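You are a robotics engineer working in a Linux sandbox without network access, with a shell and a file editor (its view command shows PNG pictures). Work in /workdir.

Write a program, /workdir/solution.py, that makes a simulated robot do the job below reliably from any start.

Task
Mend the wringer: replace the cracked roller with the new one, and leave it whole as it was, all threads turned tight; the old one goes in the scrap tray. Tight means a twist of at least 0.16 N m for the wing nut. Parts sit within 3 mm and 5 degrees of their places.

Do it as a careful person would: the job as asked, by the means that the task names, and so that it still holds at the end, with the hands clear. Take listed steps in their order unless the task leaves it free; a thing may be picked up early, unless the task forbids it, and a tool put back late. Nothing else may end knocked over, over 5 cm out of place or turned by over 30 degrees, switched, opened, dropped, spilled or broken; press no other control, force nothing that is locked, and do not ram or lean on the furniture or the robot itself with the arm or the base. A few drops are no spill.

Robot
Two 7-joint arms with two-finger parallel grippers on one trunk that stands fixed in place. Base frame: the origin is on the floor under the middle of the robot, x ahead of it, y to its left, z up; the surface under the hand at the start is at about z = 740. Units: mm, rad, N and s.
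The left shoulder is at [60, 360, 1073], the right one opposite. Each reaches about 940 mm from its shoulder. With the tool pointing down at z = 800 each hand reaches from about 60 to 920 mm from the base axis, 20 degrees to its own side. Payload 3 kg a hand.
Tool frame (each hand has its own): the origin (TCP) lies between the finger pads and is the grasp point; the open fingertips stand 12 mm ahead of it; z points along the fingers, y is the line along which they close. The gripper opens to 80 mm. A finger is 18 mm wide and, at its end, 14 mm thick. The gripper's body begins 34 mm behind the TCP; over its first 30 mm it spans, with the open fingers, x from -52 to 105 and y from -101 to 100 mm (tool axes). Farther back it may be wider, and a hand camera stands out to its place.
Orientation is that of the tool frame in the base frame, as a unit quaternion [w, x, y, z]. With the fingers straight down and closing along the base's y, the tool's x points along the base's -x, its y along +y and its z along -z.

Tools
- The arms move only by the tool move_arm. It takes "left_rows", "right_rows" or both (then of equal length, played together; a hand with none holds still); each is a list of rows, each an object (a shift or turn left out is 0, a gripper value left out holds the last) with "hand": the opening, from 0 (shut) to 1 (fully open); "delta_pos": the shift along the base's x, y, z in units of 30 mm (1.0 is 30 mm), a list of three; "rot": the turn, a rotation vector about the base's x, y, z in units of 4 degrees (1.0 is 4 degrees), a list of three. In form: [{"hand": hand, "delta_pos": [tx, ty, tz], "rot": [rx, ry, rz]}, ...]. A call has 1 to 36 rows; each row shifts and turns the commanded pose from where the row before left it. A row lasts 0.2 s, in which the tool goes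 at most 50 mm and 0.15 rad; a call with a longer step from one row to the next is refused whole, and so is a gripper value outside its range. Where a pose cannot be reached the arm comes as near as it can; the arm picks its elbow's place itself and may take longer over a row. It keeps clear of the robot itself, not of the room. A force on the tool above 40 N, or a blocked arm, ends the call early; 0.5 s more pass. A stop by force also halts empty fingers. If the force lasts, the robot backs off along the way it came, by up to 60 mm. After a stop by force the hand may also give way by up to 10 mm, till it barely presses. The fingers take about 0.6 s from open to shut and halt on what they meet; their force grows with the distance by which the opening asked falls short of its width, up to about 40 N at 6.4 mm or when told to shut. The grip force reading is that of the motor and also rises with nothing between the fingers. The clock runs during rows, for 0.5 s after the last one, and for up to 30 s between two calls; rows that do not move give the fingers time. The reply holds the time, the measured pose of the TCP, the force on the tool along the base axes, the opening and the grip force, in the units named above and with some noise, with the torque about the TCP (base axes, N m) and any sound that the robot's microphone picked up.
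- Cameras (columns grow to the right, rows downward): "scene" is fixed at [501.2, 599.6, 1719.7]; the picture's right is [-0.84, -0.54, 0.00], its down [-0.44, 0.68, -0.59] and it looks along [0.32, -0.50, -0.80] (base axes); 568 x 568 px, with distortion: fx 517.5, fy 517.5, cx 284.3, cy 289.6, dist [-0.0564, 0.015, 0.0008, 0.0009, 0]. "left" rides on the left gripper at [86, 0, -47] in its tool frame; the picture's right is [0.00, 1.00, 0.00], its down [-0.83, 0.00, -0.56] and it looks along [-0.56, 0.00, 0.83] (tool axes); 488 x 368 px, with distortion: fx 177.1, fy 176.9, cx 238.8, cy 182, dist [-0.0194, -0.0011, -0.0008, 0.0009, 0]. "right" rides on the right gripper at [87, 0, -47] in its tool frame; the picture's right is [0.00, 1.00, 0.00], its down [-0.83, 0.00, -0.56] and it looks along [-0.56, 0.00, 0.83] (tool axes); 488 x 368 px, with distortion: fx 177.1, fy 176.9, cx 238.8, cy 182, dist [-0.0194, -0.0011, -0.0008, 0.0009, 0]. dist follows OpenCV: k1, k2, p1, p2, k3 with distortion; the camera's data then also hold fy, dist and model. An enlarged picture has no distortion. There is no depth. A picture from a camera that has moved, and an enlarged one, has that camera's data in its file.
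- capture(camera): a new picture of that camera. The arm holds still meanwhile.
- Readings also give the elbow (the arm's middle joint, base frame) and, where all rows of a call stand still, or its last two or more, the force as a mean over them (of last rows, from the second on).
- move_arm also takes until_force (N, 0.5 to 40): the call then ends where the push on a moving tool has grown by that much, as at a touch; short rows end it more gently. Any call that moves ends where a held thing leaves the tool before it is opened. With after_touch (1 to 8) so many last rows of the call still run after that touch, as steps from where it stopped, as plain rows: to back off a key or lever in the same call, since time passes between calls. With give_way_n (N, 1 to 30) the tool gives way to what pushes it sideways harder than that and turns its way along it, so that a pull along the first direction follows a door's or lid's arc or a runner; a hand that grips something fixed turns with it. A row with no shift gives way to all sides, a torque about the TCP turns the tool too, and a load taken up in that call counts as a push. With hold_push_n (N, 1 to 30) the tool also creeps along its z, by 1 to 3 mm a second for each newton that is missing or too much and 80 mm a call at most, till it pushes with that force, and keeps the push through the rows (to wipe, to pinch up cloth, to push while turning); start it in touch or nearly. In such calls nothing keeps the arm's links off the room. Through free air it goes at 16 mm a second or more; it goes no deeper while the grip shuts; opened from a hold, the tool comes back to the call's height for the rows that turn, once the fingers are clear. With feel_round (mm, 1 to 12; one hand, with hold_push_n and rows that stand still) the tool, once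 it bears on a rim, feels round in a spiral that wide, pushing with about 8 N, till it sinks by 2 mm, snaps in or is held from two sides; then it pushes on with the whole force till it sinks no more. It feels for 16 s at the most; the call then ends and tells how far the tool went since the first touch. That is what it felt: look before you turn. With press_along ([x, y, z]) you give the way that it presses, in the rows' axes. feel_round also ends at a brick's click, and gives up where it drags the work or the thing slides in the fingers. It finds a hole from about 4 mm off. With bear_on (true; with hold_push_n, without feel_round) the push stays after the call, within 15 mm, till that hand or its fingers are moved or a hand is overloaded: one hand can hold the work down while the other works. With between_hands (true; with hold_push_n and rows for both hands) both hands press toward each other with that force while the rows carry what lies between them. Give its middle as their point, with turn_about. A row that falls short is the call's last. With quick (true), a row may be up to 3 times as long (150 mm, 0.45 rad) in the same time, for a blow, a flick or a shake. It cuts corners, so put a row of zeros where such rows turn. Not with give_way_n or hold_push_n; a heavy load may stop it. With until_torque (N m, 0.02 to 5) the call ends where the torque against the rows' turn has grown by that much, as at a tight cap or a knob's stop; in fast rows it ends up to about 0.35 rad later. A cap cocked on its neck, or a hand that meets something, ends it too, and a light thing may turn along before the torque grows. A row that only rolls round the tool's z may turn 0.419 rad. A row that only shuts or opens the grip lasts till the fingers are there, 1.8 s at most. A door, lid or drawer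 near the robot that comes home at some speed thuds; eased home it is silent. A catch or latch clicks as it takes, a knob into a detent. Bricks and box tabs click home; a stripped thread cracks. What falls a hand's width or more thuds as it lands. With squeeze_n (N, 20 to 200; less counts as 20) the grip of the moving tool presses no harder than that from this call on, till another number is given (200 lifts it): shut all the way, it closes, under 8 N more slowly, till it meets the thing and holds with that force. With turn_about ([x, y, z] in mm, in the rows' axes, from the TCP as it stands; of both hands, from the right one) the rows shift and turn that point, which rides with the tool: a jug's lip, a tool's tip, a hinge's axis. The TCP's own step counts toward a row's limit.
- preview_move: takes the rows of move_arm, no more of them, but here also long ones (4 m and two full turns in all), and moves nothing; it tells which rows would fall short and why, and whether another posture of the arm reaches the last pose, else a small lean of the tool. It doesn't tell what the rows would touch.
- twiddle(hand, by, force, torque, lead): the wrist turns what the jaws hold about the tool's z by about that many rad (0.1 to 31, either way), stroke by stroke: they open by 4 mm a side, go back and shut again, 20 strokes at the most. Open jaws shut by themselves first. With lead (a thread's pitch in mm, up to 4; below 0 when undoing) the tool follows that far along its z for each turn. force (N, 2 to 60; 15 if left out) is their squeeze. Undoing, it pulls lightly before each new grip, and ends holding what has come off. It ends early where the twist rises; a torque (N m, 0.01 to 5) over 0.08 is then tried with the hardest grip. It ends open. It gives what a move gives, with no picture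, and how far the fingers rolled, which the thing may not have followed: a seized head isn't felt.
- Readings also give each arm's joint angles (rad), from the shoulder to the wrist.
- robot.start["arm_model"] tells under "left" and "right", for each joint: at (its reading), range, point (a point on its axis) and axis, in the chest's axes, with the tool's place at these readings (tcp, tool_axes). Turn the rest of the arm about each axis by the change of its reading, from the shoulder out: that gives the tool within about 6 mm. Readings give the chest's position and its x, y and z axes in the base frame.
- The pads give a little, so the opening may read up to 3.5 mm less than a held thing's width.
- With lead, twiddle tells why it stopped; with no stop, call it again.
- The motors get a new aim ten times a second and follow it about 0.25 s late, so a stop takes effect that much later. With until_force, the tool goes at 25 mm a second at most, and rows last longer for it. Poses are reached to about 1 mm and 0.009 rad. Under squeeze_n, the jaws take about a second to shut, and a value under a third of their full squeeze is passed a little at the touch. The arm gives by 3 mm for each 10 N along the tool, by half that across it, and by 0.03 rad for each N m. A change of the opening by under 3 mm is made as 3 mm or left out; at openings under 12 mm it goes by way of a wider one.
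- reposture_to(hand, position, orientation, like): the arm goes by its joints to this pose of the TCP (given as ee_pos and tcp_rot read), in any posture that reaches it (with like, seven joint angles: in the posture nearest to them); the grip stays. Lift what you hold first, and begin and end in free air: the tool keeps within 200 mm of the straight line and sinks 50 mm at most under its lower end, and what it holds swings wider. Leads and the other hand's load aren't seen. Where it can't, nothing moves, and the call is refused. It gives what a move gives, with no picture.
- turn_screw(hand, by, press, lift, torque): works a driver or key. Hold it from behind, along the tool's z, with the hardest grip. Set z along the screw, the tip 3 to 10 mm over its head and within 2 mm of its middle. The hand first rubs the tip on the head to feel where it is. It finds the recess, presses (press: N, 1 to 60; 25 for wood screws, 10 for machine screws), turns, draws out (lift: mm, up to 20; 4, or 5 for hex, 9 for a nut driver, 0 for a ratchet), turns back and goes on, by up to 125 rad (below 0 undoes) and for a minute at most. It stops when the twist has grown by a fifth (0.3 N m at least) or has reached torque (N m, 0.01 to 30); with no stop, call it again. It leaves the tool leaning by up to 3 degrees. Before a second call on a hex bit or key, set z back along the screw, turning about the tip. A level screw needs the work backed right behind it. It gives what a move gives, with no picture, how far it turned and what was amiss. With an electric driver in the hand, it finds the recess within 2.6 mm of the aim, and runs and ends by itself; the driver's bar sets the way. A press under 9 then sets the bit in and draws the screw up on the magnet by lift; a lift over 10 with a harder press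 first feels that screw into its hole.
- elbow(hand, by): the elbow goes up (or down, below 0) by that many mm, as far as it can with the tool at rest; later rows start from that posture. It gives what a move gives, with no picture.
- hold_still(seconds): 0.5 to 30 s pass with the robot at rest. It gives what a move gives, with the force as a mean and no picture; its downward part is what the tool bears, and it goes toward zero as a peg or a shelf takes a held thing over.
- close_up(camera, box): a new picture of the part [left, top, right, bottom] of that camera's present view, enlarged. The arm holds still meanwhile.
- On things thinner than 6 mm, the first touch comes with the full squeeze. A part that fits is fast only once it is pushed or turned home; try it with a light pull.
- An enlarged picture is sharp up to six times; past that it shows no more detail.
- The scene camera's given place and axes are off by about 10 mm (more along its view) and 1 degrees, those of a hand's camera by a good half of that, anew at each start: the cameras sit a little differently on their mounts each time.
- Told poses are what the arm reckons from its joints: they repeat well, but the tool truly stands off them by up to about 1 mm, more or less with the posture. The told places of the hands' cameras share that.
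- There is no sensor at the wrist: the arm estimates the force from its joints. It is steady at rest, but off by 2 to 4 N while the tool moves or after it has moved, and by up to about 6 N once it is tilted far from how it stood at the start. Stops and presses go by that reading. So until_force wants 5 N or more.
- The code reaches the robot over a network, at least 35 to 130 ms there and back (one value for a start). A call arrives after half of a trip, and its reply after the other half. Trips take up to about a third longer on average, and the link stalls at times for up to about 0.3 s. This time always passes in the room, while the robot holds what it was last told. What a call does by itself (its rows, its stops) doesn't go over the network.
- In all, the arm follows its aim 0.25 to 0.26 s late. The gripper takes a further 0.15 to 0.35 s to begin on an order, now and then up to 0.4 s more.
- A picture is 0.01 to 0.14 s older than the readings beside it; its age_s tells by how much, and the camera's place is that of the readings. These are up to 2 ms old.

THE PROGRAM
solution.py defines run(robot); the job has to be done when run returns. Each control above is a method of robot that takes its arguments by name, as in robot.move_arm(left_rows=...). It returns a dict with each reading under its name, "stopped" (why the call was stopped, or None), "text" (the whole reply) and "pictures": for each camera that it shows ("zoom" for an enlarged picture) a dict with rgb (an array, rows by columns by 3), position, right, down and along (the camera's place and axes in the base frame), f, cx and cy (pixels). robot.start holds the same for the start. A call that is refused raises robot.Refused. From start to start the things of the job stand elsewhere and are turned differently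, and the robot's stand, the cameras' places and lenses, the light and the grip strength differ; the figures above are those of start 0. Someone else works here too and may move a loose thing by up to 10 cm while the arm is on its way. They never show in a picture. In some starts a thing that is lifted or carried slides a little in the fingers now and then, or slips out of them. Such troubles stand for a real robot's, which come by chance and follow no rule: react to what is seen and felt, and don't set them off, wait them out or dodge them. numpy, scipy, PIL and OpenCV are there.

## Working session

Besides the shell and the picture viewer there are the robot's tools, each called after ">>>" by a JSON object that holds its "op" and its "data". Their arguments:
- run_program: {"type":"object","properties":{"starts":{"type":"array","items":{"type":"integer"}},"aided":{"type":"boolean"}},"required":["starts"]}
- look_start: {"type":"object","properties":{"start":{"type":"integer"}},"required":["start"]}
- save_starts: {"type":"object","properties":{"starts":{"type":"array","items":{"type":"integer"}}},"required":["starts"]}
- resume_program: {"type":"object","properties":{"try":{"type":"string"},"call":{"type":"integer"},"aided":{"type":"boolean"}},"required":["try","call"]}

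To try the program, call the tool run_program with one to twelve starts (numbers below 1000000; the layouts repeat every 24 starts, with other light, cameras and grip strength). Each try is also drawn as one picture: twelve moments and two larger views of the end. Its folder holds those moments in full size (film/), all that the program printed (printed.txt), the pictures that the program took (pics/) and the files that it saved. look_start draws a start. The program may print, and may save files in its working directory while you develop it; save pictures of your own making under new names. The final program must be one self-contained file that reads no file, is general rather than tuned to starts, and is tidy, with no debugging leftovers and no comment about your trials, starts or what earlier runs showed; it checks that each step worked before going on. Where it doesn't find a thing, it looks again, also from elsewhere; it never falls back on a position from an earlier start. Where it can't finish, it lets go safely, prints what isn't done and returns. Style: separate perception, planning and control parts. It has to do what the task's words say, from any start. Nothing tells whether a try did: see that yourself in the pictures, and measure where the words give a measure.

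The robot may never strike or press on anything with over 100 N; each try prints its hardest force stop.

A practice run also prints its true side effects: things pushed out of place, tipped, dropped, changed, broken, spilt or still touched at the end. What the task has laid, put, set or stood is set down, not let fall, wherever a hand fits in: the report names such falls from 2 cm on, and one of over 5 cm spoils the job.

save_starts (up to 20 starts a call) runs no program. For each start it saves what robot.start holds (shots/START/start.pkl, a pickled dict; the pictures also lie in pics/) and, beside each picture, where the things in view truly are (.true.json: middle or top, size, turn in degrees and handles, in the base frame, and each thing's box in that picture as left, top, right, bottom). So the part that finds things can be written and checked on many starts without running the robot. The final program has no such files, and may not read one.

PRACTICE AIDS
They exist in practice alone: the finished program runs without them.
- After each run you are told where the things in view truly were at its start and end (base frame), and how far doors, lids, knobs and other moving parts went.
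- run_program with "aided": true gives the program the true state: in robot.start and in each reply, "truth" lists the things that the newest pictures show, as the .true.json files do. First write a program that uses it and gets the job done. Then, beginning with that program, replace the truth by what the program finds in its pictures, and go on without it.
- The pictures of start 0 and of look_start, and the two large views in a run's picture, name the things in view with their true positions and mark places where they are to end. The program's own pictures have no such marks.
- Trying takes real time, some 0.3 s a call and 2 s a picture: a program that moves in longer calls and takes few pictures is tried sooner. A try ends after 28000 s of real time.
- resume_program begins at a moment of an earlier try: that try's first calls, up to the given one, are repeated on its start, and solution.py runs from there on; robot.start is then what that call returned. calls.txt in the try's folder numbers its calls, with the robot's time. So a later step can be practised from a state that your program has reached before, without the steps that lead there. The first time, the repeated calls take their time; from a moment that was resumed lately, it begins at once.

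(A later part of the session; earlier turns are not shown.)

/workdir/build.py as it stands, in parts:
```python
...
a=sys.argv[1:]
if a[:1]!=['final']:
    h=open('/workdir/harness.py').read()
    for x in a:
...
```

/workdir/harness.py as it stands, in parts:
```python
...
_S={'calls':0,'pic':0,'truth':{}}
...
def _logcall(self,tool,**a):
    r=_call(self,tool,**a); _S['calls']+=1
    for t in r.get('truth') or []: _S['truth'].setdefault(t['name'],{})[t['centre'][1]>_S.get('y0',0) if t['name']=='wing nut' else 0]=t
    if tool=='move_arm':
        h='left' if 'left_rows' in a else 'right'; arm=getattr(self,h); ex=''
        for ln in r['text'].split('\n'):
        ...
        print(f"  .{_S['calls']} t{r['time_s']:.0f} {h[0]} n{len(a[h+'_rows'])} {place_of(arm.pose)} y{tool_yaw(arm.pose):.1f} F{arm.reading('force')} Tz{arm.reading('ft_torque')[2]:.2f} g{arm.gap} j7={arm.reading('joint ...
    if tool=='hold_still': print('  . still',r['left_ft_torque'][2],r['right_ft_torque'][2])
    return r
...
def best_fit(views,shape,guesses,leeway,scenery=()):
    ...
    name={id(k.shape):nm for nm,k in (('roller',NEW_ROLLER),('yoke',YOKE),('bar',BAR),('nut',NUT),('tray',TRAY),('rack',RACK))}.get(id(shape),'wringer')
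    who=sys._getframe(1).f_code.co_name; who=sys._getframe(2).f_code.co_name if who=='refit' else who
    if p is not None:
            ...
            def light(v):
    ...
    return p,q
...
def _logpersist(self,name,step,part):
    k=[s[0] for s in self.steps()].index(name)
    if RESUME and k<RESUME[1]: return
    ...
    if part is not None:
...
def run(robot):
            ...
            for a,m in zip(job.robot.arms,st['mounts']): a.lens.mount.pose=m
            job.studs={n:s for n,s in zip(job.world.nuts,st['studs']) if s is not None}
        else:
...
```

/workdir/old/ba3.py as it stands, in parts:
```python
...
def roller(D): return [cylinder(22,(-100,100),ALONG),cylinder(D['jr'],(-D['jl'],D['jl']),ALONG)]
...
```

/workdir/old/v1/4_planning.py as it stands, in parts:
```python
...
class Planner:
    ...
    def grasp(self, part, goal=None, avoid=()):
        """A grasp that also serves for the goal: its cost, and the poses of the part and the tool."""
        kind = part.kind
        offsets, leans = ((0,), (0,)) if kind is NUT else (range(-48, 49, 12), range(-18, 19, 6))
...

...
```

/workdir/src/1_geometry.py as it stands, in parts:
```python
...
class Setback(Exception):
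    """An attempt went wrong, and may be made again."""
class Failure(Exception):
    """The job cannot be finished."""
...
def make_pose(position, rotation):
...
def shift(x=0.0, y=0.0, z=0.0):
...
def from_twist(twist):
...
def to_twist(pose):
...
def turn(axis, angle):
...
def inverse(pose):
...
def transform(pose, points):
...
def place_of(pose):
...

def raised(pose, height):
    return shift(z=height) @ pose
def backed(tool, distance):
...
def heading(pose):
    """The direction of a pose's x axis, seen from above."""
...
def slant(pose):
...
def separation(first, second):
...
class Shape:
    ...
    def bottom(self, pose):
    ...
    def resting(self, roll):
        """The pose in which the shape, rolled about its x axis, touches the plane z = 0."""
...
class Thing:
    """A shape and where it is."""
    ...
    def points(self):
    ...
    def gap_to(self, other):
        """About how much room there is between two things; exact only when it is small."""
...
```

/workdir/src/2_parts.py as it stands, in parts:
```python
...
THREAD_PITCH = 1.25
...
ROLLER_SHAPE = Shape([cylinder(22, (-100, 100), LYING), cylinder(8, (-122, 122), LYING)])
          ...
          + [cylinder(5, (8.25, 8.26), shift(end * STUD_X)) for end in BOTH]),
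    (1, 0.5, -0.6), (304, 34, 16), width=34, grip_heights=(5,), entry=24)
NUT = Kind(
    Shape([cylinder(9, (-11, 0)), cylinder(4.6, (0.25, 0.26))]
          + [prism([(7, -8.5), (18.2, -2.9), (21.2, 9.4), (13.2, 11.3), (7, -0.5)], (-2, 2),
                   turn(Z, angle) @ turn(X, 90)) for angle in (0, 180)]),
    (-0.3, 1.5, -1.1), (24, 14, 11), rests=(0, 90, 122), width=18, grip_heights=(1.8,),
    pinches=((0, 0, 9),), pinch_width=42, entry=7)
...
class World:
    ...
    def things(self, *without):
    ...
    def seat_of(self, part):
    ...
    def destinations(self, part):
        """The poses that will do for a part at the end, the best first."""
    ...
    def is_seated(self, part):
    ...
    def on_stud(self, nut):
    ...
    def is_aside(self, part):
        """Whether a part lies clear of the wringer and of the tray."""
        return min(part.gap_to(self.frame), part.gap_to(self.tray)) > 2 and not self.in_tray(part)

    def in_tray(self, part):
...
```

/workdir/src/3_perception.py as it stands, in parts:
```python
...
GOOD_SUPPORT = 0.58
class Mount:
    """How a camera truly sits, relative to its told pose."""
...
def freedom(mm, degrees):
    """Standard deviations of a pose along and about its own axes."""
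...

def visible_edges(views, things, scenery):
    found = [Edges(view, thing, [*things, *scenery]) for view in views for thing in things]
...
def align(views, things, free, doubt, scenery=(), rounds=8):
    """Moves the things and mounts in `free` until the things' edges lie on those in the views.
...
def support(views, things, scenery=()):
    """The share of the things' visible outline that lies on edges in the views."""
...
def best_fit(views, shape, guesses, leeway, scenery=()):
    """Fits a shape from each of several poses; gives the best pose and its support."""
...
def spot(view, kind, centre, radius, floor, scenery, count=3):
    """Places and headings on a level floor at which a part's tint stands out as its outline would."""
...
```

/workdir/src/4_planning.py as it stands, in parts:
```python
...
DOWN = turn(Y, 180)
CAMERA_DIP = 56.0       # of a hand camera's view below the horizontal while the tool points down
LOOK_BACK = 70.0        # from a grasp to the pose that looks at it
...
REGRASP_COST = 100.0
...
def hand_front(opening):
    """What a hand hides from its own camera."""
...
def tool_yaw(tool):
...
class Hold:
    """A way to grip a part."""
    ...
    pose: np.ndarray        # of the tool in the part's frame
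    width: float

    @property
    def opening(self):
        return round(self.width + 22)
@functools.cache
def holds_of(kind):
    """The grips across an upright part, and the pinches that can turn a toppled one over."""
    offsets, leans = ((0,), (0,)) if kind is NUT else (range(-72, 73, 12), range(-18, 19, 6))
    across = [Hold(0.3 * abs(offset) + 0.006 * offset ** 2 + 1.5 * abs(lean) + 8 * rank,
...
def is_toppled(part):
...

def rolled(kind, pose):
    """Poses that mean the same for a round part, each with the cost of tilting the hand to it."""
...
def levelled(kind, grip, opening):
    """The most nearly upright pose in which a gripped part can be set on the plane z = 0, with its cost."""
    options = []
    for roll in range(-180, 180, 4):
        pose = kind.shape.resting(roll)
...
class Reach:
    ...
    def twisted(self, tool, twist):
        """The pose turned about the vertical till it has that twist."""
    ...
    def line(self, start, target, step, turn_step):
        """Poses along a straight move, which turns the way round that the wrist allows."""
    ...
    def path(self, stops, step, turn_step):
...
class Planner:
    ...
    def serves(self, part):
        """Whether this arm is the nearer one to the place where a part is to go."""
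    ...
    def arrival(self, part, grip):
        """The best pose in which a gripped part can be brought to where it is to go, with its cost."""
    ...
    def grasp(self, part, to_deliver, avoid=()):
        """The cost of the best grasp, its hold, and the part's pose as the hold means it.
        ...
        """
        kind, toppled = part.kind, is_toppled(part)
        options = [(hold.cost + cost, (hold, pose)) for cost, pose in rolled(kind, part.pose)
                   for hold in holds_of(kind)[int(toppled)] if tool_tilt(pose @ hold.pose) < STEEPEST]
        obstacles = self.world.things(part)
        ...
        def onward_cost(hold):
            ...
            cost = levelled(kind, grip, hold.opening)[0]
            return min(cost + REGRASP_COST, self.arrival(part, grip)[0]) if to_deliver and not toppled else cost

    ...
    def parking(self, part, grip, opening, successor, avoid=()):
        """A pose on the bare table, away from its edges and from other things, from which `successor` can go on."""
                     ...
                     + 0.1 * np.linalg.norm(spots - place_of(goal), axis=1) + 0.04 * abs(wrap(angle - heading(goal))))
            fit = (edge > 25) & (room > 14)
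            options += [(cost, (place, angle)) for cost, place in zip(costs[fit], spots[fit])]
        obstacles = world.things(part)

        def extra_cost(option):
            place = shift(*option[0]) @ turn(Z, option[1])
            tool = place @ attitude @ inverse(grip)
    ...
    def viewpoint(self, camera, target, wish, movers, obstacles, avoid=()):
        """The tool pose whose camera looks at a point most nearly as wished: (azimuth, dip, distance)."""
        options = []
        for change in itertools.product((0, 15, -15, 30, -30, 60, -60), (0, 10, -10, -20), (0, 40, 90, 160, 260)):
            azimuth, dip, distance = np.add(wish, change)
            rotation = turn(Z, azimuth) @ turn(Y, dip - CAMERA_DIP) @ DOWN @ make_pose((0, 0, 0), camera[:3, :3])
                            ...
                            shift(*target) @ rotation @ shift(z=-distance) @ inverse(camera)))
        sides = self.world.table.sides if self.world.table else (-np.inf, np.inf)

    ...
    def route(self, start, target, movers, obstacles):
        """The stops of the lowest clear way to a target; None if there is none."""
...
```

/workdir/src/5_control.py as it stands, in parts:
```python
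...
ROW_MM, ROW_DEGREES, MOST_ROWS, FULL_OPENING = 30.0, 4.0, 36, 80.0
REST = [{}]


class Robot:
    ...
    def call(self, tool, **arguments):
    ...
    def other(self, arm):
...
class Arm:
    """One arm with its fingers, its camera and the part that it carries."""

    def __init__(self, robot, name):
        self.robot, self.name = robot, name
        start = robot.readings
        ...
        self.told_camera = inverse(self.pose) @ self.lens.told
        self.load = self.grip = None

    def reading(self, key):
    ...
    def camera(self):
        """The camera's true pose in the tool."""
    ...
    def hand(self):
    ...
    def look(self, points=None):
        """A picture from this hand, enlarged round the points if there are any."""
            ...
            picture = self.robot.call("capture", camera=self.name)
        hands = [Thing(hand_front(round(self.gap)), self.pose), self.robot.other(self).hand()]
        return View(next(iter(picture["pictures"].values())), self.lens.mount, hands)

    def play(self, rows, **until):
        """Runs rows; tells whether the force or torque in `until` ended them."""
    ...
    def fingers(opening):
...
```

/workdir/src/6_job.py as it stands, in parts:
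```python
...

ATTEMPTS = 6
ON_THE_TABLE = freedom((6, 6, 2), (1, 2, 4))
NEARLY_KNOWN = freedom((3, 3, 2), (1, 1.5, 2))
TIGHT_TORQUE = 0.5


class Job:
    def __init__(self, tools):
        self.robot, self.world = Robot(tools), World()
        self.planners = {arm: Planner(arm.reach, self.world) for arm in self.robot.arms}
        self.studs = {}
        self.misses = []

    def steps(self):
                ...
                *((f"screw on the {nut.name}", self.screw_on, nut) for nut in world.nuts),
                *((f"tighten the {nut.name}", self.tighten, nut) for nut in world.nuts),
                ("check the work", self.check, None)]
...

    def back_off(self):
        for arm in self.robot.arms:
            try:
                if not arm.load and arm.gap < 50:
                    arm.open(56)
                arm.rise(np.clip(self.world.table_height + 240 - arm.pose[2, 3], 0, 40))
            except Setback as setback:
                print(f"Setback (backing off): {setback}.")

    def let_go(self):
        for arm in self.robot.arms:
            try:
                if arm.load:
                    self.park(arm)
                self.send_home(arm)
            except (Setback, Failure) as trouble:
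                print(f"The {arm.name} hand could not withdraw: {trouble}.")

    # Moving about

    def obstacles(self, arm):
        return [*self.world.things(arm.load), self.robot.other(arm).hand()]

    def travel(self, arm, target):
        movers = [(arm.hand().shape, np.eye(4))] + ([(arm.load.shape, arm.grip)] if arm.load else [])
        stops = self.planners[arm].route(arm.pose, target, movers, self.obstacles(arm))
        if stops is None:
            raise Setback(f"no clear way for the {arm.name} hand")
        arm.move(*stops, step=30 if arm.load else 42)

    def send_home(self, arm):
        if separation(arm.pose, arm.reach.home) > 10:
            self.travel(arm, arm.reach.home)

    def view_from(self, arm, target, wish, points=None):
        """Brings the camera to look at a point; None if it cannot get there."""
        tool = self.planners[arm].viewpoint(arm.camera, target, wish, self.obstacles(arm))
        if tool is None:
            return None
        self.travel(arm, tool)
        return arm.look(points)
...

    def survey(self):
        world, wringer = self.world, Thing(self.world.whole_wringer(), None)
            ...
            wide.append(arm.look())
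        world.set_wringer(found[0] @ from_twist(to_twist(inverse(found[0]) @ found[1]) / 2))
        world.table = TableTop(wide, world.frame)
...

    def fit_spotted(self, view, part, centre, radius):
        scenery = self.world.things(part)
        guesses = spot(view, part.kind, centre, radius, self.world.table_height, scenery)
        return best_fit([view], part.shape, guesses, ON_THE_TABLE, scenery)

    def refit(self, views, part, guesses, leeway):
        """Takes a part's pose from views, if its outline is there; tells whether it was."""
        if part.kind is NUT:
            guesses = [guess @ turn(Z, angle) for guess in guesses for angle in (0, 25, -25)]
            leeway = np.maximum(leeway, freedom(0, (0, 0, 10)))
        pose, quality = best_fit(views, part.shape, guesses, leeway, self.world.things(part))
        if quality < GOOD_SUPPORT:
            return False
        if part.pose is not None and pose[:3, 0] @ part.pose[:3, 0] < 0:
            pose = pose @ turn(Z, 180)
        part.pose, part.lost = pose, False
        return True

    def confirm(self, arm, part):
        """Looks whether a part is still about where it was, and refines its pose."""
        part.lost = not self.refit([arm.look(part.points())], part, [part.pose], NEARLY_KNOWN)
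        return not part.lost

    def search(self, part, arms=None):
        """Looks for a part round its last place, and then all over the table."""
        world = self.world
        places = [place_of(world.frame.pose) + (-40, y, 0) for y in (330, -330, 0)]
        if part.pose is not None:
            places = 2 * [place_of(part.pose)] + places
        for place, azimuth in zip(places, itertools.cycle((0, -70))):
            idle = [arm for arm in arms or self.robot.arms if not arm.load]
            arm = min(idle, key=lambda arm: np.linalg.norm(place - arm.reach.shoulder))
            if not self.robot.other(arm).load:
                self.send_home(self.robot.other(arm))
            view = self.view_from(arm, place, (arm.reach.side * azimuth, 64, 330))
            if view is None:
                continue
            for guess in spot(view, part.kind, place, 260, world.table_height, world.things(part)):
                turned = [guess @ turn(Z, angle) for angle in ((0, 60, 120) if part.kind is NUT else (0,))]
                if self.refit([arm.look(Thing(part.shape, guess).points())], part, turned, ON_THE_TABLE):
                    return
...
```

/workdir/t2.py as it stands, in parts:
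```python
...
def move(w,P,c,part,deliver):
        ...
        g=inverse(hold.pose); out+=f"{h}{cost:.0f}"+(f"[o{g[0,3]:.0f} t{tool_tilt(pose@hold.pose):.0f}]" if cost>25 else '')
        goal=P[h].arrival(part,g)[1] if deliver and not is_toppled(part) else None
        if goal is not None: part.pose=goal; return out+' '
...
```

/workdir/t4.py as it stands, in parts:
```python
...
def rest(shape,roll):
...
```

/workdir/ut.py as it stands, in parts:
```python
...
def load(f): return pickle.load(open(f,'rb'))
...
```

```bash
cd /workdir; cat > ed.py <<'E'
def sub(f,a,b):
    f={'1':'src/1_geometry.py','2':'src/2_parts.py','3':'src/3_perception.py','4':'src/4_planning.py','5':'src/5_control.py','6':'src/6_job.py'}.get(f,f)
    s=open(f).read(); assert s.count(a)==1,(f,a,s.count(a)); open(f,'w').write(s.replace(a,b))
def between(f,a,b,new):
    f={'1':'src/1_geometry.py','2':'src/2_parts.py','3':'src/3_perception.py','4':'src/4_planning.py','5':'src/5_control.py','6':'src/6_job.py'}.get(f,f)
    s=open(f).read(); assert s.count(a)==1,(f,a,s.count(a)); i=s.index(a); j=s.index(b,i+1) if b else len(s); open(f,'w').write(s[:i]+new+s[j:])
E
python3 - <<'E'
from ed import *
sub('2','grip_heights=(1.8,)','grip_heights=(1.8, 3.2, 4.6)')
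sub('2','grip_heights=(5,)','grip_heights=(5, 7.5)')
sub('2','''        return min(part.gap_to(self.frame), part.gap_to(self.tray)) > 2 and not self.in_tray(part)''',
'''        low = part.points()[:, 2].min() < self.table_height + 12
        return low and min(part.gap_to(self.frame), part.gap_to(self.tray)) > 2 and not self.in_tray(part)''')
sub('3','''def visible_edges(''','''def level_freedom(pose, mm, degrees):
    """The same, from standard deviations along a pose's heading, across it and upward."""
    shares = (turn(Z, -heading(pose)) @ pose)[:3, :3].T ** 2
    return np.sqrt(np.r_[shares @ np.square(mm), shares @ np.square(degrees)])


def visible_edges(''')
between('4','''    offsets, leans = ((0,), (0,))''','''def rolled''','''    small = kind is NUT
    offsets, leans = ((0,), range(-36, 37, 6)) if small else (range(-72, 73, 12), range(-18, 19, 6))
    sways, asides = ((-18, -9, 0, 9, 18), (-3.5, 0, 3.5)) if small else ((0,), (0,))
    grips = [Hold(0.3 * abs(offset) + 0.006 * offset ** 2 + 1.5 * abs(lean) + abs(sway) + 8 * rank,
                  turn(Z, flip + sway) @ shift(offset, 0, height) @ turn(Y, lean) @ DOWN, kind.width,
                  delivers=not (small and lean))
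             for offset, lean, sway, flip, (rank, height)
             in itertools.product(offsets, leans, sways, (0, 180), enumerate(kind.grip_heights))]
    pinches = [Hold(20 + 4 * back + 2 * abs(aside) + abs(sway),
                    shift(*point) @ turn(Z, sway) @ turn(X, angle) @ turn(Z, flip) @ DOWN @ shift(aside, 0, -back),
                    kind.pinch_width, delivers=False)
               for point, sway, angle, flip, aside, back
               in itertools.product(kind.pinches, sways, range(0, 360, 6), (90, -90), asides, (3, 5.5, 8, 10))]
    return grips + pinches


''')
sub('4','''    width: float

''','''    width: float
    delivers: bool          # whether the part can be built in with it

''')
sub('4','kind, toppled = part.kind, is_toppled(part)','kind = part.kind')
sub('4','holds_of(kind)[int(toppled)]','holds_of(kind)')
sub('4','if to_deliver and not toppled else cost','if to_deliver and hold.delivers else cost')
sub('4','''            return min(cost + REGRASP_COST, self.arrival(part, grip)[0]) if to_deliver and hold.delivers else cost''',
'''            if not to_deliver:
                return cost
            return min(cost + REGRASP_COST, self.arrival(part, grip)[0] if hold.delivers else np.inf)''')
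sub('4','fit = (edge > 25)','fit = (edge > (50 if kind.round else 25))')
sub('4','''        obstacles = world.things(part)

        def extra_cost(option):
            place''','''        obstacles = [*world.things(part), Thing(ROLLER_SHAPE, world.destinations(world.old_roller)[0])]

        def extra_cost(option):
            place''')
between('4','''        options = []
        for change in itertools.product((0, 15''','''        sides = self.world''','''        options, asides = [], (0,) if len(movers) == 1 else (160, -160)
        for *change, aside in itertools.product((0, 15, -15, 30, -30, 60, -60), (0, 10, -10, -20),
                                                (0, 40, 90, 160, 260), asides):
            azimuth, dip, distance = np.add(wish, change)
            rotation = turn(Z, azimuth) @ turn(Y, dip - CAMERA_DIP) @ DOWN @ make_pose((0, 0, 0), camera[:3, :3])
            options.append((np.abs(change) @ (1, 1.5, 0.3),
                            shift(*target) @ rotation @ shift(aside, 0, -distance) @ inverse(camera)))
''')
sub('4','''most nearly as wished: (azimuth, dip, distance)."""''','''most nearly as wished: (azimuth, dip, distance).

        A hand with a load looks past it, to one side.
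        """''')
sub('5','REST = [{}]\n','')
sub('5','self.load = self.grip = None','''self.aim = self.pose
        self.load = self.hold = self.grip = None''')
sub('5','''    """One arm with its fingers, its camera and the part that it carries."""''','''    """One arm with its fingers, its camera and the part that it carries.

    `aim` is the pose that it is commanded to, and `grip` the pose of its load in the tool.
    """''')
sub('5','''        hands = [Thing(hand_front(round(self.gap)), self.pose), self.robot.other(self).hand()]
''','''        hands = [Thing(hand_front(round(self.gap) + 2), self.pose), self.robot.other(self).hand()]
''')
between('5','    def play(self',None,'''    def rows(self, poses):
        rows = [{"delta_pos": ((place_of(after) - place_of(before)) / ROW_MM).tolist(),
                 "rot": (to_twist(after @ inverse(before))[3:] / ROW_DEGREES).tolist()}
                for before, after in itertools.pairwise([self.aim, *poses])]
        return {f"{self.name}_rows": rows}

    def can_follow(self, stops):
        preview = self.robot.call("preview_move", **self.rows(self.reach.path([self.aim, *stops], 150, 30)))
        return "would meet" not in preview["text"]

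    def play(self, poses, **until):
        """Goes through poses, one in each row; tells whether the force or torque in `until` ended that."""
        for first in range(0, len(poses), MOST_ROWS):
            part = poses[first:first + MOST_ROWS]
            stopped = self.robot.call("move_arm", **self.rows(part), **until)["stopped"]
            strayed = separation(self.pose, part[-1]) > 6
            self.aim = self.pose if stopped or strayed else blend(part[-1], self.pose, 0.25)
            for arm in self.robot.arms:
                arm.follow_load()
            if stopped and until and "asked" in stopped:
                return True
            if stopped or strayed:
                raise Setback(stopped or f"the {self.name} hand fell short")
        return False

    def follow_load(self):
        part = self.load
        if part:
            part.pose = self.pose @ self.grip
            if self.gap < 2:
                self.load, part.lost = None, True
                raise Setback(f"the {part.name} slipped out of the fingers")

    def move(self, *stops, step=40.0):
        self.play([*self.reach.path([self.aim, *stops], step, min(step, 8)), stops[-1]])

    def feel(self, target, force=7.0):
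        """Moves slowly; tells whether a touch ended the move."""
        return self.play(self.reach.line(self.aim, target, 4, 4), until_force=force)

    def rise(self, height):
        self.move(raised(self.aim, height), step=20)

    def roll(self, angle, pitch=0.0, step=23.0, **until):
        """Turns the tool about its own axis, counter-clockwise from above, along a thread."""
        angles = np.linspace(0, angle, int(np.ceil(abs(angle) / step)) + 1)[1:]
        return self.play([backed(self.aim, pitch * each / 360) @ turn(Z, -each) for each in angles], **until)

    def set_fingers(self, opening):
        self.robot.call("move_arm", **{f"{self.name}_rows": [{"hand": opening / FULL_OPENING}]})

    def open(self, opening):
        self.load = None
        if abs(self.gap - opening) > 3:
            self.set_fingers(opening)

    def close(self, width):
        """Shuts the fingers; tells whether they met something of that width."""
        self.set_fingers(0)
        return -4.5 < self.gap - width < 3

    def is_anchored(self):
        """Tugs gently at what the fingers hold; tells whether that kept the hand down."""
        aim, height = self.aim, self.pose[2, 3]
        self.play(2 * [raised(aim, 4)])
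        if self.pose[2, 3] > height + 2.5:
            return False
        self.play([aim])
        return True

    def twist_felt(self):
        """The torque about the vertical, at rest."""
        self.robot.call("hold_still", seconds=0.5)
        return self.reading("ft_torque")[2]
''')
sub('1','''def raised(''','''def blend(first, second, share):
    return first @ from_twist(share * to_twist(inverse(first) @ second))


def raised(''')
sub('6','found[0] @ from_twist(to_twist(inverse(found[0]) @ found[1]) / 2)','blend(*found, 0.5)')
between('6','ATTEMPTS = 6','class Job','''ATTEMPTS = 6
TIGHT_TORQUE = 0.5
NUT_OPENING = 54

# How far a pose may be off: in mm along a part, across it and upward, and in degrees about these
SPOTTED = (7, 7, 2), (1, 2, 5)
SIGHTED = (4, 4, 4), (4, 3, 3)
KNOWN = (3, 3, 0.5), (0.4, 0.4, 2)
KNOWN_BUT_LEVEL = (3, 3, 2), (1, 1.5, 2)


''')
sub('6','''self.tighten, nut) for nut in world.nuts),''','''self.tighten, nut) for nut in (*world.nuts, world.nuts[0])),''')
between('6','    def back_off','    def survey','''    def back_off(self):
        for arm in self.robot.arms:
            try:
                if not arm.load and arm.gap < 50:
                    arm.open(NUT_OPENING)
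                if arm.pose[2, 3] < self.world.table_height + 230:
                    arm.move(raised(arm.aim, 30) if arm.load else backed(arm.aim, 45), step=15)
            except Setback as setback:
                print(f"Setback (backing off): {setback}.")

    def let_go(self):
        for arm in sorted(self.robot.arms, key=lambda arm: arm.load is not None):
            try:
                if arm.load:
                    self.park(arm)
                self.send_home(arm)
            except (Setback, Failure) as trouble:
                print(f"The {arm.name} hand could not withdraw: {trouble}.")

    # Moving about

    def surroundings(self, arm):
        """What moves with a hand, and what it has to keep clear of."""
        movers = [(arm.hand().shape, np.eye(4))] + ([(arm.load.shape, arm.grip)] if arm.load else [])
        return movers, [*self.world.things(arm.load), self.robot.other(arm).hand()]

    def way_to(self, arm, target):
        return self.planners[arm].route(arm.aim, target, *self.surroundings(arm))

    def travel(self, arm, target):
        stops = self.way_to(arm, target)
        if stops is None:
            raise Setback(f"no clear way for the {arm.name} hand")
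        arm.move(*stops, step=25 if arm.load else 42)

    def send_home(self, arm):
        if separation(arm.pose, arm.reach.home) > 10:
            self.travel(arm, arm.reach.home)

    def view_from(self, arm, target, wish, points=None):
        """Brings the camera to look at a point; None if it cannot get there."""
        barred = []
        for _ in range(6):
            tool = self.planners[arm].viewpoint(arm.camera, target, wish, *self.surroundings(arm), barred)
            if tool is None:
                break
            stops = self.way_to(arm, tool)
            if stops and arm.can_follow(stops):
                arm.move(*stops, step=25 if arm.load else 42)
                return arm.look(points)
            barred.append(tool)
        return None

    # Finding things

''')
between('6','    def fit_spotted',None,'''    def fit_spotted(self, view, part, centre, radius):
        scenery = self.world.things(part)
        places = spot(view, part.kind, centre, radius, self.world.table_height, scenery)
        guesses = [place @ part.shape.resting(0) for place in places]
        return best_fit([view], part.shape, guesses, freedom(*SPOTTED), scenery)

    def match(self, views, part, guesses, doubt):
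        """The best fit of a part from some guesses, and its support."""
        leeway = level_freedom(guesses[0], *doubt)
        if part.kind is NUT:
            leeway[5] = 10
        return best_fit(views, part.shape, guesses, leeway, self.world.things(part))

    def refit(self, views, part, guesses, doubt):
        """Takes a part's pose from views, if its outline is there; tells whether it was."""
        pose, quality = self.match(views, part, guesses, doubt)
        if quality > GOOD_SUPPORT:
            part.pose, part.lost = pose, False
        return quality > GOOD_SUPPORT

    def confirm(self, arm, part):
        """Looks whether a part is still about where it was, and refines its pose."""
        doubt = KNOWN_BUT_LEVEL if part.kind.round else KNOWN
        part.lost = not self.refit([arm.look(part.points())], part, [part.pose], doubt)
        return not part.lost

    def search(self, part):
        """Looks for a part round its last place, and then all over the table."""
        world = self.world
        places = [place_of(world.frame.pose) + (-40, y, 0) for y in (330, -330, 0)]
        if part.pose is not None:
            places = 2 * [np.r_[part.pose[:2, 3], world.table_height]] + places
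        for place, azimuth in zip(2 * places, itertools.cycle((0, -80))):
            idle = [arm for arm in self.robot.arms if not arm.load]
            arm = min(idle, key=lambda arm: np.linalg.norm(place - arm.reach.shoulder))
            if not self.robot.other(arm).load:
                self.send_home(self.robot.other(arm))
            view = self.view_from(arm, place, (arm.reach.side * azimuth, 64, 330))
            fits = self.sightings(arm, view, part, place) if view else []
            if any(self.verify(arm, part, *fit) for fit in fits[:2]):
                return
        raise Failure(f"the {part.name} is nowhere in sight")

    def sightings(self, arm, view, part, place):
        """The poses that a part may have in a view, each with an enlarged picture, the likeliest first."""
        world, kind = self.world, part.kind
        headings = range(0, 360, 30) if kind is NUT else (0, 180)
        candidates = [[[where @ turn(Z, angle) @ kind.shape.resting(roll) for angle in headings if roll or angle < 180]
                       for roll in kind.rests]
                      for where in spot(view, kind, place, 260, world.table_height, world.things(part))]
        if part.seat is not None and separation(world.seat_of(part), part.pose) < 200:
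            candidates.append([world.destinations(part), [world.seat_of(part)]])
        fits = []
        for attitudes in candidates:
            close = arm.look(Thing(part.shape, attitudes[-1][0]).points())
            pose, quality = max((self.match([close], part, guesses, SPOTTED) for guesses in attitudes),
                                key=lambda fit: fit[1])
            fits.append((quality, pose, close))
        return [fit[1:] for fit in sorted(fits, key=lambda fit: -fit[0]) if fit[0] > GOOD_SUPPORT]

    def verify(self, arm, part, pose, first):
        """Looks at a sighting from another side too; tells whether the part is there."""
        azimuth = tool_yaw(arm.pose) + arm.reach.side * (70 if arm.reach.twist(arm.pose) < 0 else -70)
        second = self.view_from(arm, place_of(pose), (azimuth, 58, 160 + part.shape.radius),
                                Thing(part.shape, pose).points())
        return self.refit([first, second] if second else [first], part, [pose], SIGHTED)

    # Picking and placing

    def holder(self, part):
        return next((arm for arm in self.robot.arms if arm.load is part), None)

    def approach(self, part, to_deliver):
        """Brings the better hand over a part, and looks; gives the arm and its hold."""
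        for _ in range(4):
            if part.lost:
                self.search(part)
            plans = {arm: self.planners[arm].grasp(part, to_deliver, self.misses) for arm in self.robot.arms}
            arm = min(plans, key=lambda arm: plans[arm][0] + 0.05 * abs(part.pose[1, 3] - arm.reach.shoulder[1]))
            _, hold, pose = plans[arm]
            if hold is None:
                part.lost = True
                raise Setback(f"no hand can take the {part.name} as it lies")
            self.send_home(self.robot.other(arm))
            arm.open(hold.opening)
            self.travel(arm, backed(pose @ hold.pose, LOOK_BACK))
            part.pose = pose
            if self.confirm(arm, part) and separation(part.pose, pose) < 6:
                return arm, hold
        raise Setback(f"the {part.name} does not stay where it is seen")

    def close_on(self, arm, part, tool, width):
        """Brings the open hand round a part, and grips it. Fingers that go low feel for the table."""
        play = arm.hand().shape.bottom(tool) - self.world.table_height
        arm.move(backed(tool, 32), step=15)
        if arm.feel(raised(tool, -play - 3.5) if play < 2 else tool):
            if arm.pose[2, 3] > tool[2, 3] + 3:
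                self.misses.append(tool)
                raise Setback(f"the fingers met something beside the {part.name}")
            arm.move(shift(*tool[:2, 3] - arm.aim[:2, 3], 0.8) @ arm.aim)
        if not arm.close(width):
            part.lost = True
            raise Setback(f"the fingers missed the {part.name}")

    def pick(self, part, to_deliver):
        """Takes a part and lifts it clear; gives the arm that holds it."""
        arm, hold = self.approach(part, to_deliver)
        self.close_on(arm, part, part.pose @ hold.pose, hold.width)
        arm.load, arm.hold, arm.grip = part, hold, inverse(arm.pose) @ part.pose
        arm.grip[1, 3] = inverse(hold.pose)[1, 3]
        height = 25 if self.world.is_aside(part) else part.kind.entry + 18
        if arm.feel(raised(arm.aim, height), 25):
            arm.open(hold.opening)
            part.lost = True
            raise Setback(f"the {part.name} is stuck")
        self.inspect_grip(arm)
        return arm

    def inspect_grip(self, arm):
        """Measures how the load lies in the fingers; tells whether it could be made out."""
        part = arm.load
        view = arm.look(part.points())
        tool = view.told @ inverse(arm.told_camera)
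        part.pose = tool @ arm.grip
        if part.kind is NUT:
            guesses = [part.pose @ turn(Z, angle) for angle in (0, 25, -25)]
            leeway = freedom((1.5, 1, 2), (2, 4, 10))
        else:
            guesses = [tool @ turn(Y, angle) @ arm.grip for angle in (0, 6, -6, 14, -14)]
            leeway = freedom((0.1, 0.5, 2), (0.5, 3, 0.5))
        pose, quality = best_fit([view], part.shape, guesses, leeway, self.world.things(part))
        if quality < GOOD_SUPPORT:
            return False
        if part.kind is not NUT:
            pose = pose @ shift((inverse(pose) @ tool)[0, 3] - inverse(arm.grip)[0, 3])
        change = to_twist(inverse(part.pose) @ pose)
        if part.kind is NUT or abs(change[2]) > 2 or abs(change[4]) > 2:
            part.pose, arm.grip = pose, inverse(tool) @ pose
        return True

    def hover(self, arm, goal, height):
        """Carries the load to a height above a goal; tells whether it is seen to lie well in the fingers."""
        self.travel(arm, raised(goal, height) @ inverse(arm.grip))
        seen = self.inspect_grip(arm)
        arm.move(raised(goal, height) @ inverse(arm.grip), step=15)
        return seen

    def lower(self, arm, goal, force=7.0):
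        """Lowers the load till it bears on something; gives its height above the goal."""
        if not arm.feel(raised(goal, -10) @ inverse(arm.grip), force):
            return -np.inf
        return arm.load.pose[2, 3] - goal[2, 3]

    @staticmethod
    def release(arm):
        arm.open(round(arm.gap + 12))
        arm.move(backed(arm.aim, 25), backed(arm.aim, LOOK_BACK), step=20)

    def park(self, arm):
        """Sets the load down on the table, upright if the hand allows it."""
        part, tried = arm.load, []
        successor = next((planner for planner in self.planners.values() if planner.serves(part)), self.planners[arm])
        while True:
            goal = self.planners[arm].parking(part, arm.grip, round(arm.gap + 12), successor, tried)
            if goal is None:
                raise Failure(f"no room on the table for the {part.name}")
            self.hover(arm, goal, 30)
            if self.lower(arm, goal) < 8 or tried:
                break
            arm.rise(30)
            tried.append(goal)
        self.release(arm)
        part.pose = shift(*part.pose[:2, 3], self.world.table_height) @ turn(Z, heading(goal)) @ part.shape.resting(0)
        if (slant(goal) > 5 and not part.kind.round) or not self.confirm(arm, part):
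            part.lost = True
            self.search(part)

    def fetch(self, part):
        """Gets a part into a hand that can take it where it is to go; gives that arm and the goal."""
        for _ in range(5):
            arm = self.holder(part) or self.pick(part, to_deliver=True)
            goal = self.planners[arm].arrival(part, arm.grip)[1] if arm.hold.delivers else None
            if goal is not None:
                return arm, goal
            self.park(arm)
        raise Failure(f"no grip on the {part.name} will do")

    def give_up_grip(self, arm, reason):
        self.park(arm)
        raise Setback(reason)

    # The steps

    def take_off(self, part):
        if part.lost:
            self.search(part)
        if self.holder(part):
            self.park(self.holder(part))
        elif part.kind is NUT and self.world.on_stud(part):
            self.park(self.unscrew(part))
        elif not self.world.is_aside(part):
            self.park(self.pick(part, to_deliver=False))

    def scrap(self, roller):
        world, tray = self.world, self.world.tray
        if roller.lost:
            self.search(roller)
        if not self.holder(roller) and world.in_tray(roller):
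            return
        arm, goal = self.fetch(roller)
        view = self.view_from(arm, place_of(tray.pose), (tool_yaw(goal @ inverse(arm.grip)), 56, 250), tray.points())
        if not (view and self.refit([view], tray, [tray.pose], KNOWN)):
            self.search(tray)
            self.send_home(self.robot.other(arm))
        arm, goal = self.fetch(roller)
        self.hover(arm, goal, 40)
        if self.lower(arm, goal) > 8:
            raise Setback("the cracked roller came down on the tray's rim")
        self.release(arm)
        for part in (roller, tray):
            if not self.confirm(arm, part):
                self.search(part)
        if not world.in_tray(roller):
            raise Setback("the cracked roller is not in the tray")

    def sight(self, watcher, part, wishes, leeway):
        """Measures from one end of the wringer how a part stands to it; tells whether both were seen."""
        frame, side, views = self.world.frame, watcher.reach.side, []
        target = transform(frame.pose, (side * 112, 0, 160))
        near = transform(frame.pose, [(side * x, y, z) for x in (30, 160) for y in (-40, 40) for z in (80, 215)])
        for azimuth, dip in wishes:
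            view = self.view_from(watcher, target, (heading(frame.pose) - 90 + side * azimuth, dip, 210), near)
            if view:
                view.mount = Mount(view.mount.pose)
                views.append(view)
        if not views:
            return False
        others = self.world.things(part, frame)
        align(views, [frame], {view.mount: freedom(1.5, 0.2) for view in views}, 2, [part, *others])
        pose, quality = best_fit(views, part.shape, [part.pose], leeway, [frame, *others])
        if min(quality, support(views, [frame], [part, *others])) < GOOD_SUPPORT:
            return False
        part.pose = pose
        return True

    def fit(self, part):
        if part.lost:
            self.search(part)
        if not self.holder(part) and self.world.is_seated(part):
            return
        arm, goal = self.fetch(part)
        watcher, wishes = self.robot.other(arm), ((-85, 40), (-25, 36))
        self.hover(arm, goal, part.kind.entry + 18)
        if not self.sight(watcher, part, wishes, freedom((3, 0.8, 1.5), (0.3, 1, 0.25))):
            self.send_home(watcher)
            self.give_up_grip(arm, f"the {part.name} cannot be made out over the wringer")
        arm.grip = inverse(arm.pose) @ part.pose
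        self.insert(arm, goal)
        part.lost = not self.sight(watcher, part, wishes[::-1], freedom(2, (0.5, 1, 0.5)))
        if part.lost or not self.world.is_seated(part):
            raise Setback(f"the {part.name} does not sit in its place")

    def insert(self, arm, goal):
        """Lowers the load into its seat; where it catches on a rim, tries again a little to the side."""
        part, entry = arm.load, arm.load.kind.entry
        for x, y in ((0, 0), (0.8, 0), (-0.8, 0), (0, 0.8), (0, -0.8), (1.5, 0), (-1.5, 0)):
            aim = shift(*self.world.frame.pose[:3, :3] @ (x, y, 0)) @ goal
            arm.move(raised(aim, entry + 4) @ inverse(arm.grip), step=15)
            height = self.lower(arm, aim)
            if 2.5 < height < entry - 20:
                height = self.lower(arm, aim, 10)
            if height < 2.5:
                return self.release(arm)
            arm.rise(entry + 6 - height)
        raise Setback(f"the {part.name} does not go in")

    # Wing nuts

    def nut_arm(self, nut):
        return next(arm for arm in self.robot.arms if self.planners[arm].serves(nut))

    def nut_height(self, nut):
        return nut.pose[2, 3] - self.world.seat_of(nut)[2, 3]

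    def nut_grasp(self, nut, twist):
        """The upright tool pose with this twist on a nut's stud, its fingertips just over the bar."""
        place = shift(*nut.pose[:2, 3], self.world.seat_of(nut)[2, 3] + 3.5)
        return self.nut_arm(nut).reach.twisted(place @ DOWN, twist)

    def take_hold(self, nut, way):
        """Measures a nut on its stud from two sides and grips it for turning one way (1 undoes).

        Gives the angle of the first stroke.
        """
        arm = self.nut_arm(nut)
        sense = way * arm.reach.side
        self.send_home(self.robot.other(arm))
        arm.open(NUT_OPENING)
        self.travel(arm, raised(self.nut_grasp(nut, 90 * sense), 55))
        views = [arm.look(nut.points())]
        arm.roll(-180 * way)
        views.append(arm.look(nut.points()))
        guesses = [nut.pose @ turn(Z, angle) for angle in range(0, 180, 30)]
        if not self.refit(views, nut, guesses, ((1, 1, 2), (0.3, 0.3, 10))):
            nut.lost = True
            raise Setback(f"the {nut.name} is not seen on its stud")
        self.studs.setdefault(nut, place_of(nut.pose))
        stroke = 50 + (way * (tool_yaw(self.nut_grasp(nut, 90 * sense)) - heading(nut.pose)) - 50) % 180
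        self.close_on(arm, nut, self.nut_grasp(nut, (90 - stroke) * sense), NUT.width)
        return stroke

    def stroke(self, nut, angle, step=23.0, **until):
        """Turns the gripped nut along its thread; tells whether the torque in `until` ended that."""
        arm = self.nut_arm(nut)
        start = arm.reach.twist(arm.pose)
        stopped = arm.roll(angle, THREAD_PITCH, step, **until)
        turned = arm.reach.side * (arm.reach.twist(arm.pose) - start)
        nut.pose = nut.pose @ turn(Z, turned) @ shift(z=THREAD_PITCH * turned / 360)
        return stopped

    def regrip(self, nut, way):
        """Opens, goes back half a turn and grips again."""
        arm = self.nut_arm(nut)
        arm.open(NUT_OPENING)
        arm.roll(-180 * way)
        arm.play([self.nut_grasp(nut, -90 * way * arm.reach.side)])
        if not arm.close(NUT.width):
            nut.lost = True
            raise Setback(f"the fingers missed the {nut.name}")

    def unscrew(self, nut):
        """Undoes a nut till it comes off; gives the arm that holds it."""
        arm, angle = self.nut_arm(nut), self.take_hold(nut, 1)
        while self.nut_height(nut) < NUT.entry + 3:
            self.stroke(nut, angle)
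            grip = inverse(arm.pose) @ nut.pose
            if self.nut_height(nut) > NUT.entry - 1.5 and not arm.is_anchored():
                arm.load, arm.hold, arm.grip = nut, Hold(0, inverse(grip), NUT.width, delivers=True), grip
                arm.rise(25)
                self.inspect_grip(arm)
                return arm
            self.regrip(nut, 1)
            angle = 180
        raise Setback(f"the {nut.name} does not come off")

    def start_thread(self, nut):
        """Sets a nut on the tip of its stud and turns it till the thread has caught."""
        arm, _ = self.fetch(nut)
        stud = shift(*self.studs[nut][:2], self.world.seat_of(nut)[2, 3])
        goal = stud @ turn(Z, heading(arm.reach.twisted(stud @ DOWN, 135 * arm.reach.side) @ arm.grip))
        if not self.hover(arm, goal, NUT.entry + 18):
            self.give_up_grip(arm, f"the {nut.name} does not lie well in the fingers")
        if abs(self.lower(arm, goal, 6) - NUT.entry) > 3:
            raise Setback(f"the {nut.name} is not on the tip of its stud")
        touch = raised(goal, nut.pose[2, 3] - goal[2, 3] - 0.6)
        arm.play([touch @ turn(Z, angle) @ shift(z=THREAD_PITCH * angle / 360) @ inverse(arm.grip)
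                  for angle in np.linspace(0, -270, 35)])
        if not arm.is_anchored():
            raise Setback(f"the thread of the {nut.name} did not catch")
        nut.pose = shift(*stud[:2, 3], nut.pose[2, 3]) @ turn(Z, heading(nut.pose))
        arm.open(NUT_OPENING)
        arm.rise(40)

    def screw_on(self, nut):
        """Runs a nut down its stud, almost to the bar."""
        if nut.lost:
            self.search(nut)
        if self.holder(nut) or not self.world.on_stud(nut):
            self.start_thread(nut)
        arm, angle = self.nut_arm(nut), self.take_hold(nut, -1)
        while not self.stroke(nut, -angle, until_torque=TIGHT_TORQUE) and self.nut_height(nut) > 2.6:
            self.regrip(nut, -1)
            angle = 180
        anchored = arm.is_anchored()
        arm.open(NUT_OPENING)
        arm.rise(40)
        if not anchored:
            nut.lost = True
            raise Setback(f"the {nut.name} is not on its thread")

    def tighten(self, nut):
        arm, angle = self.nut_arm(nut), self.take_hold(nut, -1)
        while not self.stroke(nut, -angle, 5, until_torque=TIGHT_TORQUE) and self.nut_height(nut) > -3:
            self.regrip(nut, -1)
            angle = 180
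        twist = arm.twist_felt()
        arm.open(NUT_OPENING)
        twist -= arm.twist_felt()
        arm.rise(55)
        if self.nut_height(nut) > 1.8 or twist < 0.3:
            raise Setback(f"the {nut.name} is not tight yet")

    def check(self):
        for arm in self.robot.arms:
            self.send_home(arm)


def run(robot):
    Job(robot).run()
''')
sub('harness.py',"""    if tool=='hold_still'""","""    if tool=='preview_move' and ('short' in r['text'] or _S.get('pv',0)<1): _S['pv']=1; print('  preview',[k for k in r if k!='text'],r['text'][:330].replace('\\n',' '))
    if tool=='hold_still'""")
sub('harness.py',"who=sys._getframe(2).f_code.co_name if who=='refit' else who","who=sys._getframe(3).f_code.co_name if who=='match' else who")
sub('harness.py',"k=[s[0] for s in self.steps()].index(name)","k=_S['k']=_S.get('k',-1)+1")
sub('harness.py',"job.studs={","for a in job.robot.arms: a.aim=a.pose\n            job.studs={")
sub('t2.py',"if deliver and not is_toppled(part) else","if deliver and hold.delivers else")
E
python3 build.py; python3 t2.py 11 21 3
```

```text
1767 lines
11 l6(28,468,105) r6(4,-528,75) l0(-152,0,90) l0(76,528,165) | r4 l10 l0 l0 l0 r0  16s
21 l6(-116,312,90) r6(40,-504,90) r0(-152,-96,90) r0(76,-444,15) | r4 l187[o-68 t18](28,480,-0)l23 r1 r0 l0 r0  30s
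3 l6(-116,324,90) r6(-104,-228,75) l0(40,480,165) l0(-152,-48,90) | r68[o12 t6] l206[o-67 t22](-8,204,-0)l182[o-68 t18](-8,204,-0)l182[o-68 t18](-8,204,-0)l182[o-68 t18](-8,204,-0)LOOP r0 l0 l0 r0  54s
```

>>> {"op": "run_program", "data": {"starts": [1,27], "aided": true}}

```text
start 1: the program ran to its end; ended at 996 s after 567 calls; force stops 0; side effects: none; picture: runs/020_start1/film.png
truly, at the start (base frame, mm): new roller middle [595.0, 209.0, 762.0], turned 73.0 degrees; bearing yoke middle [720.0, 0.0, 875.0], turned -90.0 degrees; pressure bar middle [720.0, 0.0, 906.0], turned -90.0 degrees; wing nut middle [720.0, 134.0, 926.0], turned -90.0 degrees; wing nut middle [720.0, -134.0, 926.0], turned -90.0 degrees; cracked roller middle [720.0, 0.0, 844.0], turned -90.0 degrees; scrap top [790.0, -268.0, 744.0], turned 19.0 degrees; wringer crank middle [720.0, -18.0, 797.0], turned to 0.0 degrees (shut 0.0, open 360.0)
truly, at the end (base frame, mm): new roller middle [721.0, -1.0, 844.0], turned 90.0 degrees; bearing yoke middle [720.0, 1.0, 875.0], turned -90.0 degrees; pressure bar middle [720.0, 0.0, 906.0], turned -90.0 degrees; wing nut middle [720.0, 134.0, 926.0], turned -3.0 degrees; wing nut middle [720.0, -134.0, 928.0], turned 152.0 degrees; cracked roller middle [797.0, -265.0, 766.0], turned -161.0 degrees; scrap tray middle [790.0, -268.0, 752.0], turned 19.0 degrees
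truly, parts that move: wringer crank turns from 0 (shut) to 360 (open) degrees: 0 at the start, 0 to 0.1 on the way, 0 at the end
Setback (take off the right wing nut): the right hand fell short.
Setback (backing off): the right hand fell short.
Setback (tighten the left wing nut): the left wing nut is not tight yet.
Setback (tighten the left wing nut): the left wing nut is not tight yet.
Setback (tighten the left wing nut): the left wing nut is not tight yet.
Setback (tighten the left wing nut): the left wing nut is not tight yet.
Setback (tighten the left wing nut): the left wing nut is not tight yet.
Setback (tighten the left wing nut): the left wing nut is not tight yet.
Stopped: could not tighten the left wing nut. Not done: tighten the left wing nut; tighten the right wing nut; tighten the left wing nut; check the work.

start 27: the program ran to its end; ended at 557 s after 322 calls; force stops 0; side effects: none; picture: runs/020_start27/film.png
truly, at the start (base frame, mm): new roller middle [701.0, 194.0, 762.0], turned 10.0 degrees; bearing yoke middle [720.0, 0.0, 875.0], turned -90.0 degrees; pressure bar middle [720.0, 0.0, 906.0], turned -90.0 degrees; wing nut middle [720.0, 134.0, 926.0], turned -90.0 degrees; wing nut middle [720.0, -134.0, 926.0], turned -90.0 degrees; cracked roller middle [720.0, 0.0, 844.0], turned -90.0 degrees; scrap top [860.0, -235.0, 744.0], turned 30.0 degrees
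truly, at the end (base frame, mm): new roller middle [701.0, 194.0, 762.0], turned 10.0 degrees; bearing yoke middle [568.0, -56.0, 763.0], turned -90.0 degrees; pressure bar middle [761.0, 484.0, 748.0], turned -15.0 degrees; wing nut middle [616.0, 320.0, 751.0], turned -90.0 degrees; wing nut middle [613.0, -258.0, 751.0], turned -60.0 degrees; cracked roller middle [808.0, -450.0, 762.0], turned -150.0 degrees; scrap top [860.0, -235.0, 744.0], turned 30.0 degrees
truly, parts that move: wringer crank turns from 0 (shut) to 360 (open) degrees: 0 at the start, -0.6 to 0 on the way, -0.6 at the end
Setback (put the cracked roller in the scrap tray): stopped in row 13 (right hand): the arm was blocked (forearm on something outside); the commanded pose is now the measured one.
Setback (put the cracked roller in the scrap tray): stopped in row 13 (right hand): the arm was blocked; the commanded pose is now the measured one.
Setback (put the cracked roller in the scrap tray): stopped in row 9 (right hand): the arm was blocked (forearm on something outside); the commanded pose is now the measured one.
Setback (put the cracked roller in the scrap tray): stopped in row 9 (right hand): the arm was blocked (forearm on something outside); the commanded pose is now the measured one.
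Setback (put the cracked roller in the scrap tray): stopped in row 9 (right hand): the arm was blocked (forearm on something outside); the commanded pose is now the measured one.
Setback (put the cracked roller in the scrap tray): stopped in row 9 (right hand): the arm was blocked (forearm on something outside); the commanded pose is now the measured one.
Stopped: could not put the cracked roller in the scrap tray. Not done: put the cracked roller in the scrap tray; fit the new roller; fit the bearing yoke; fit the pressure bar; screw on the left wing
```

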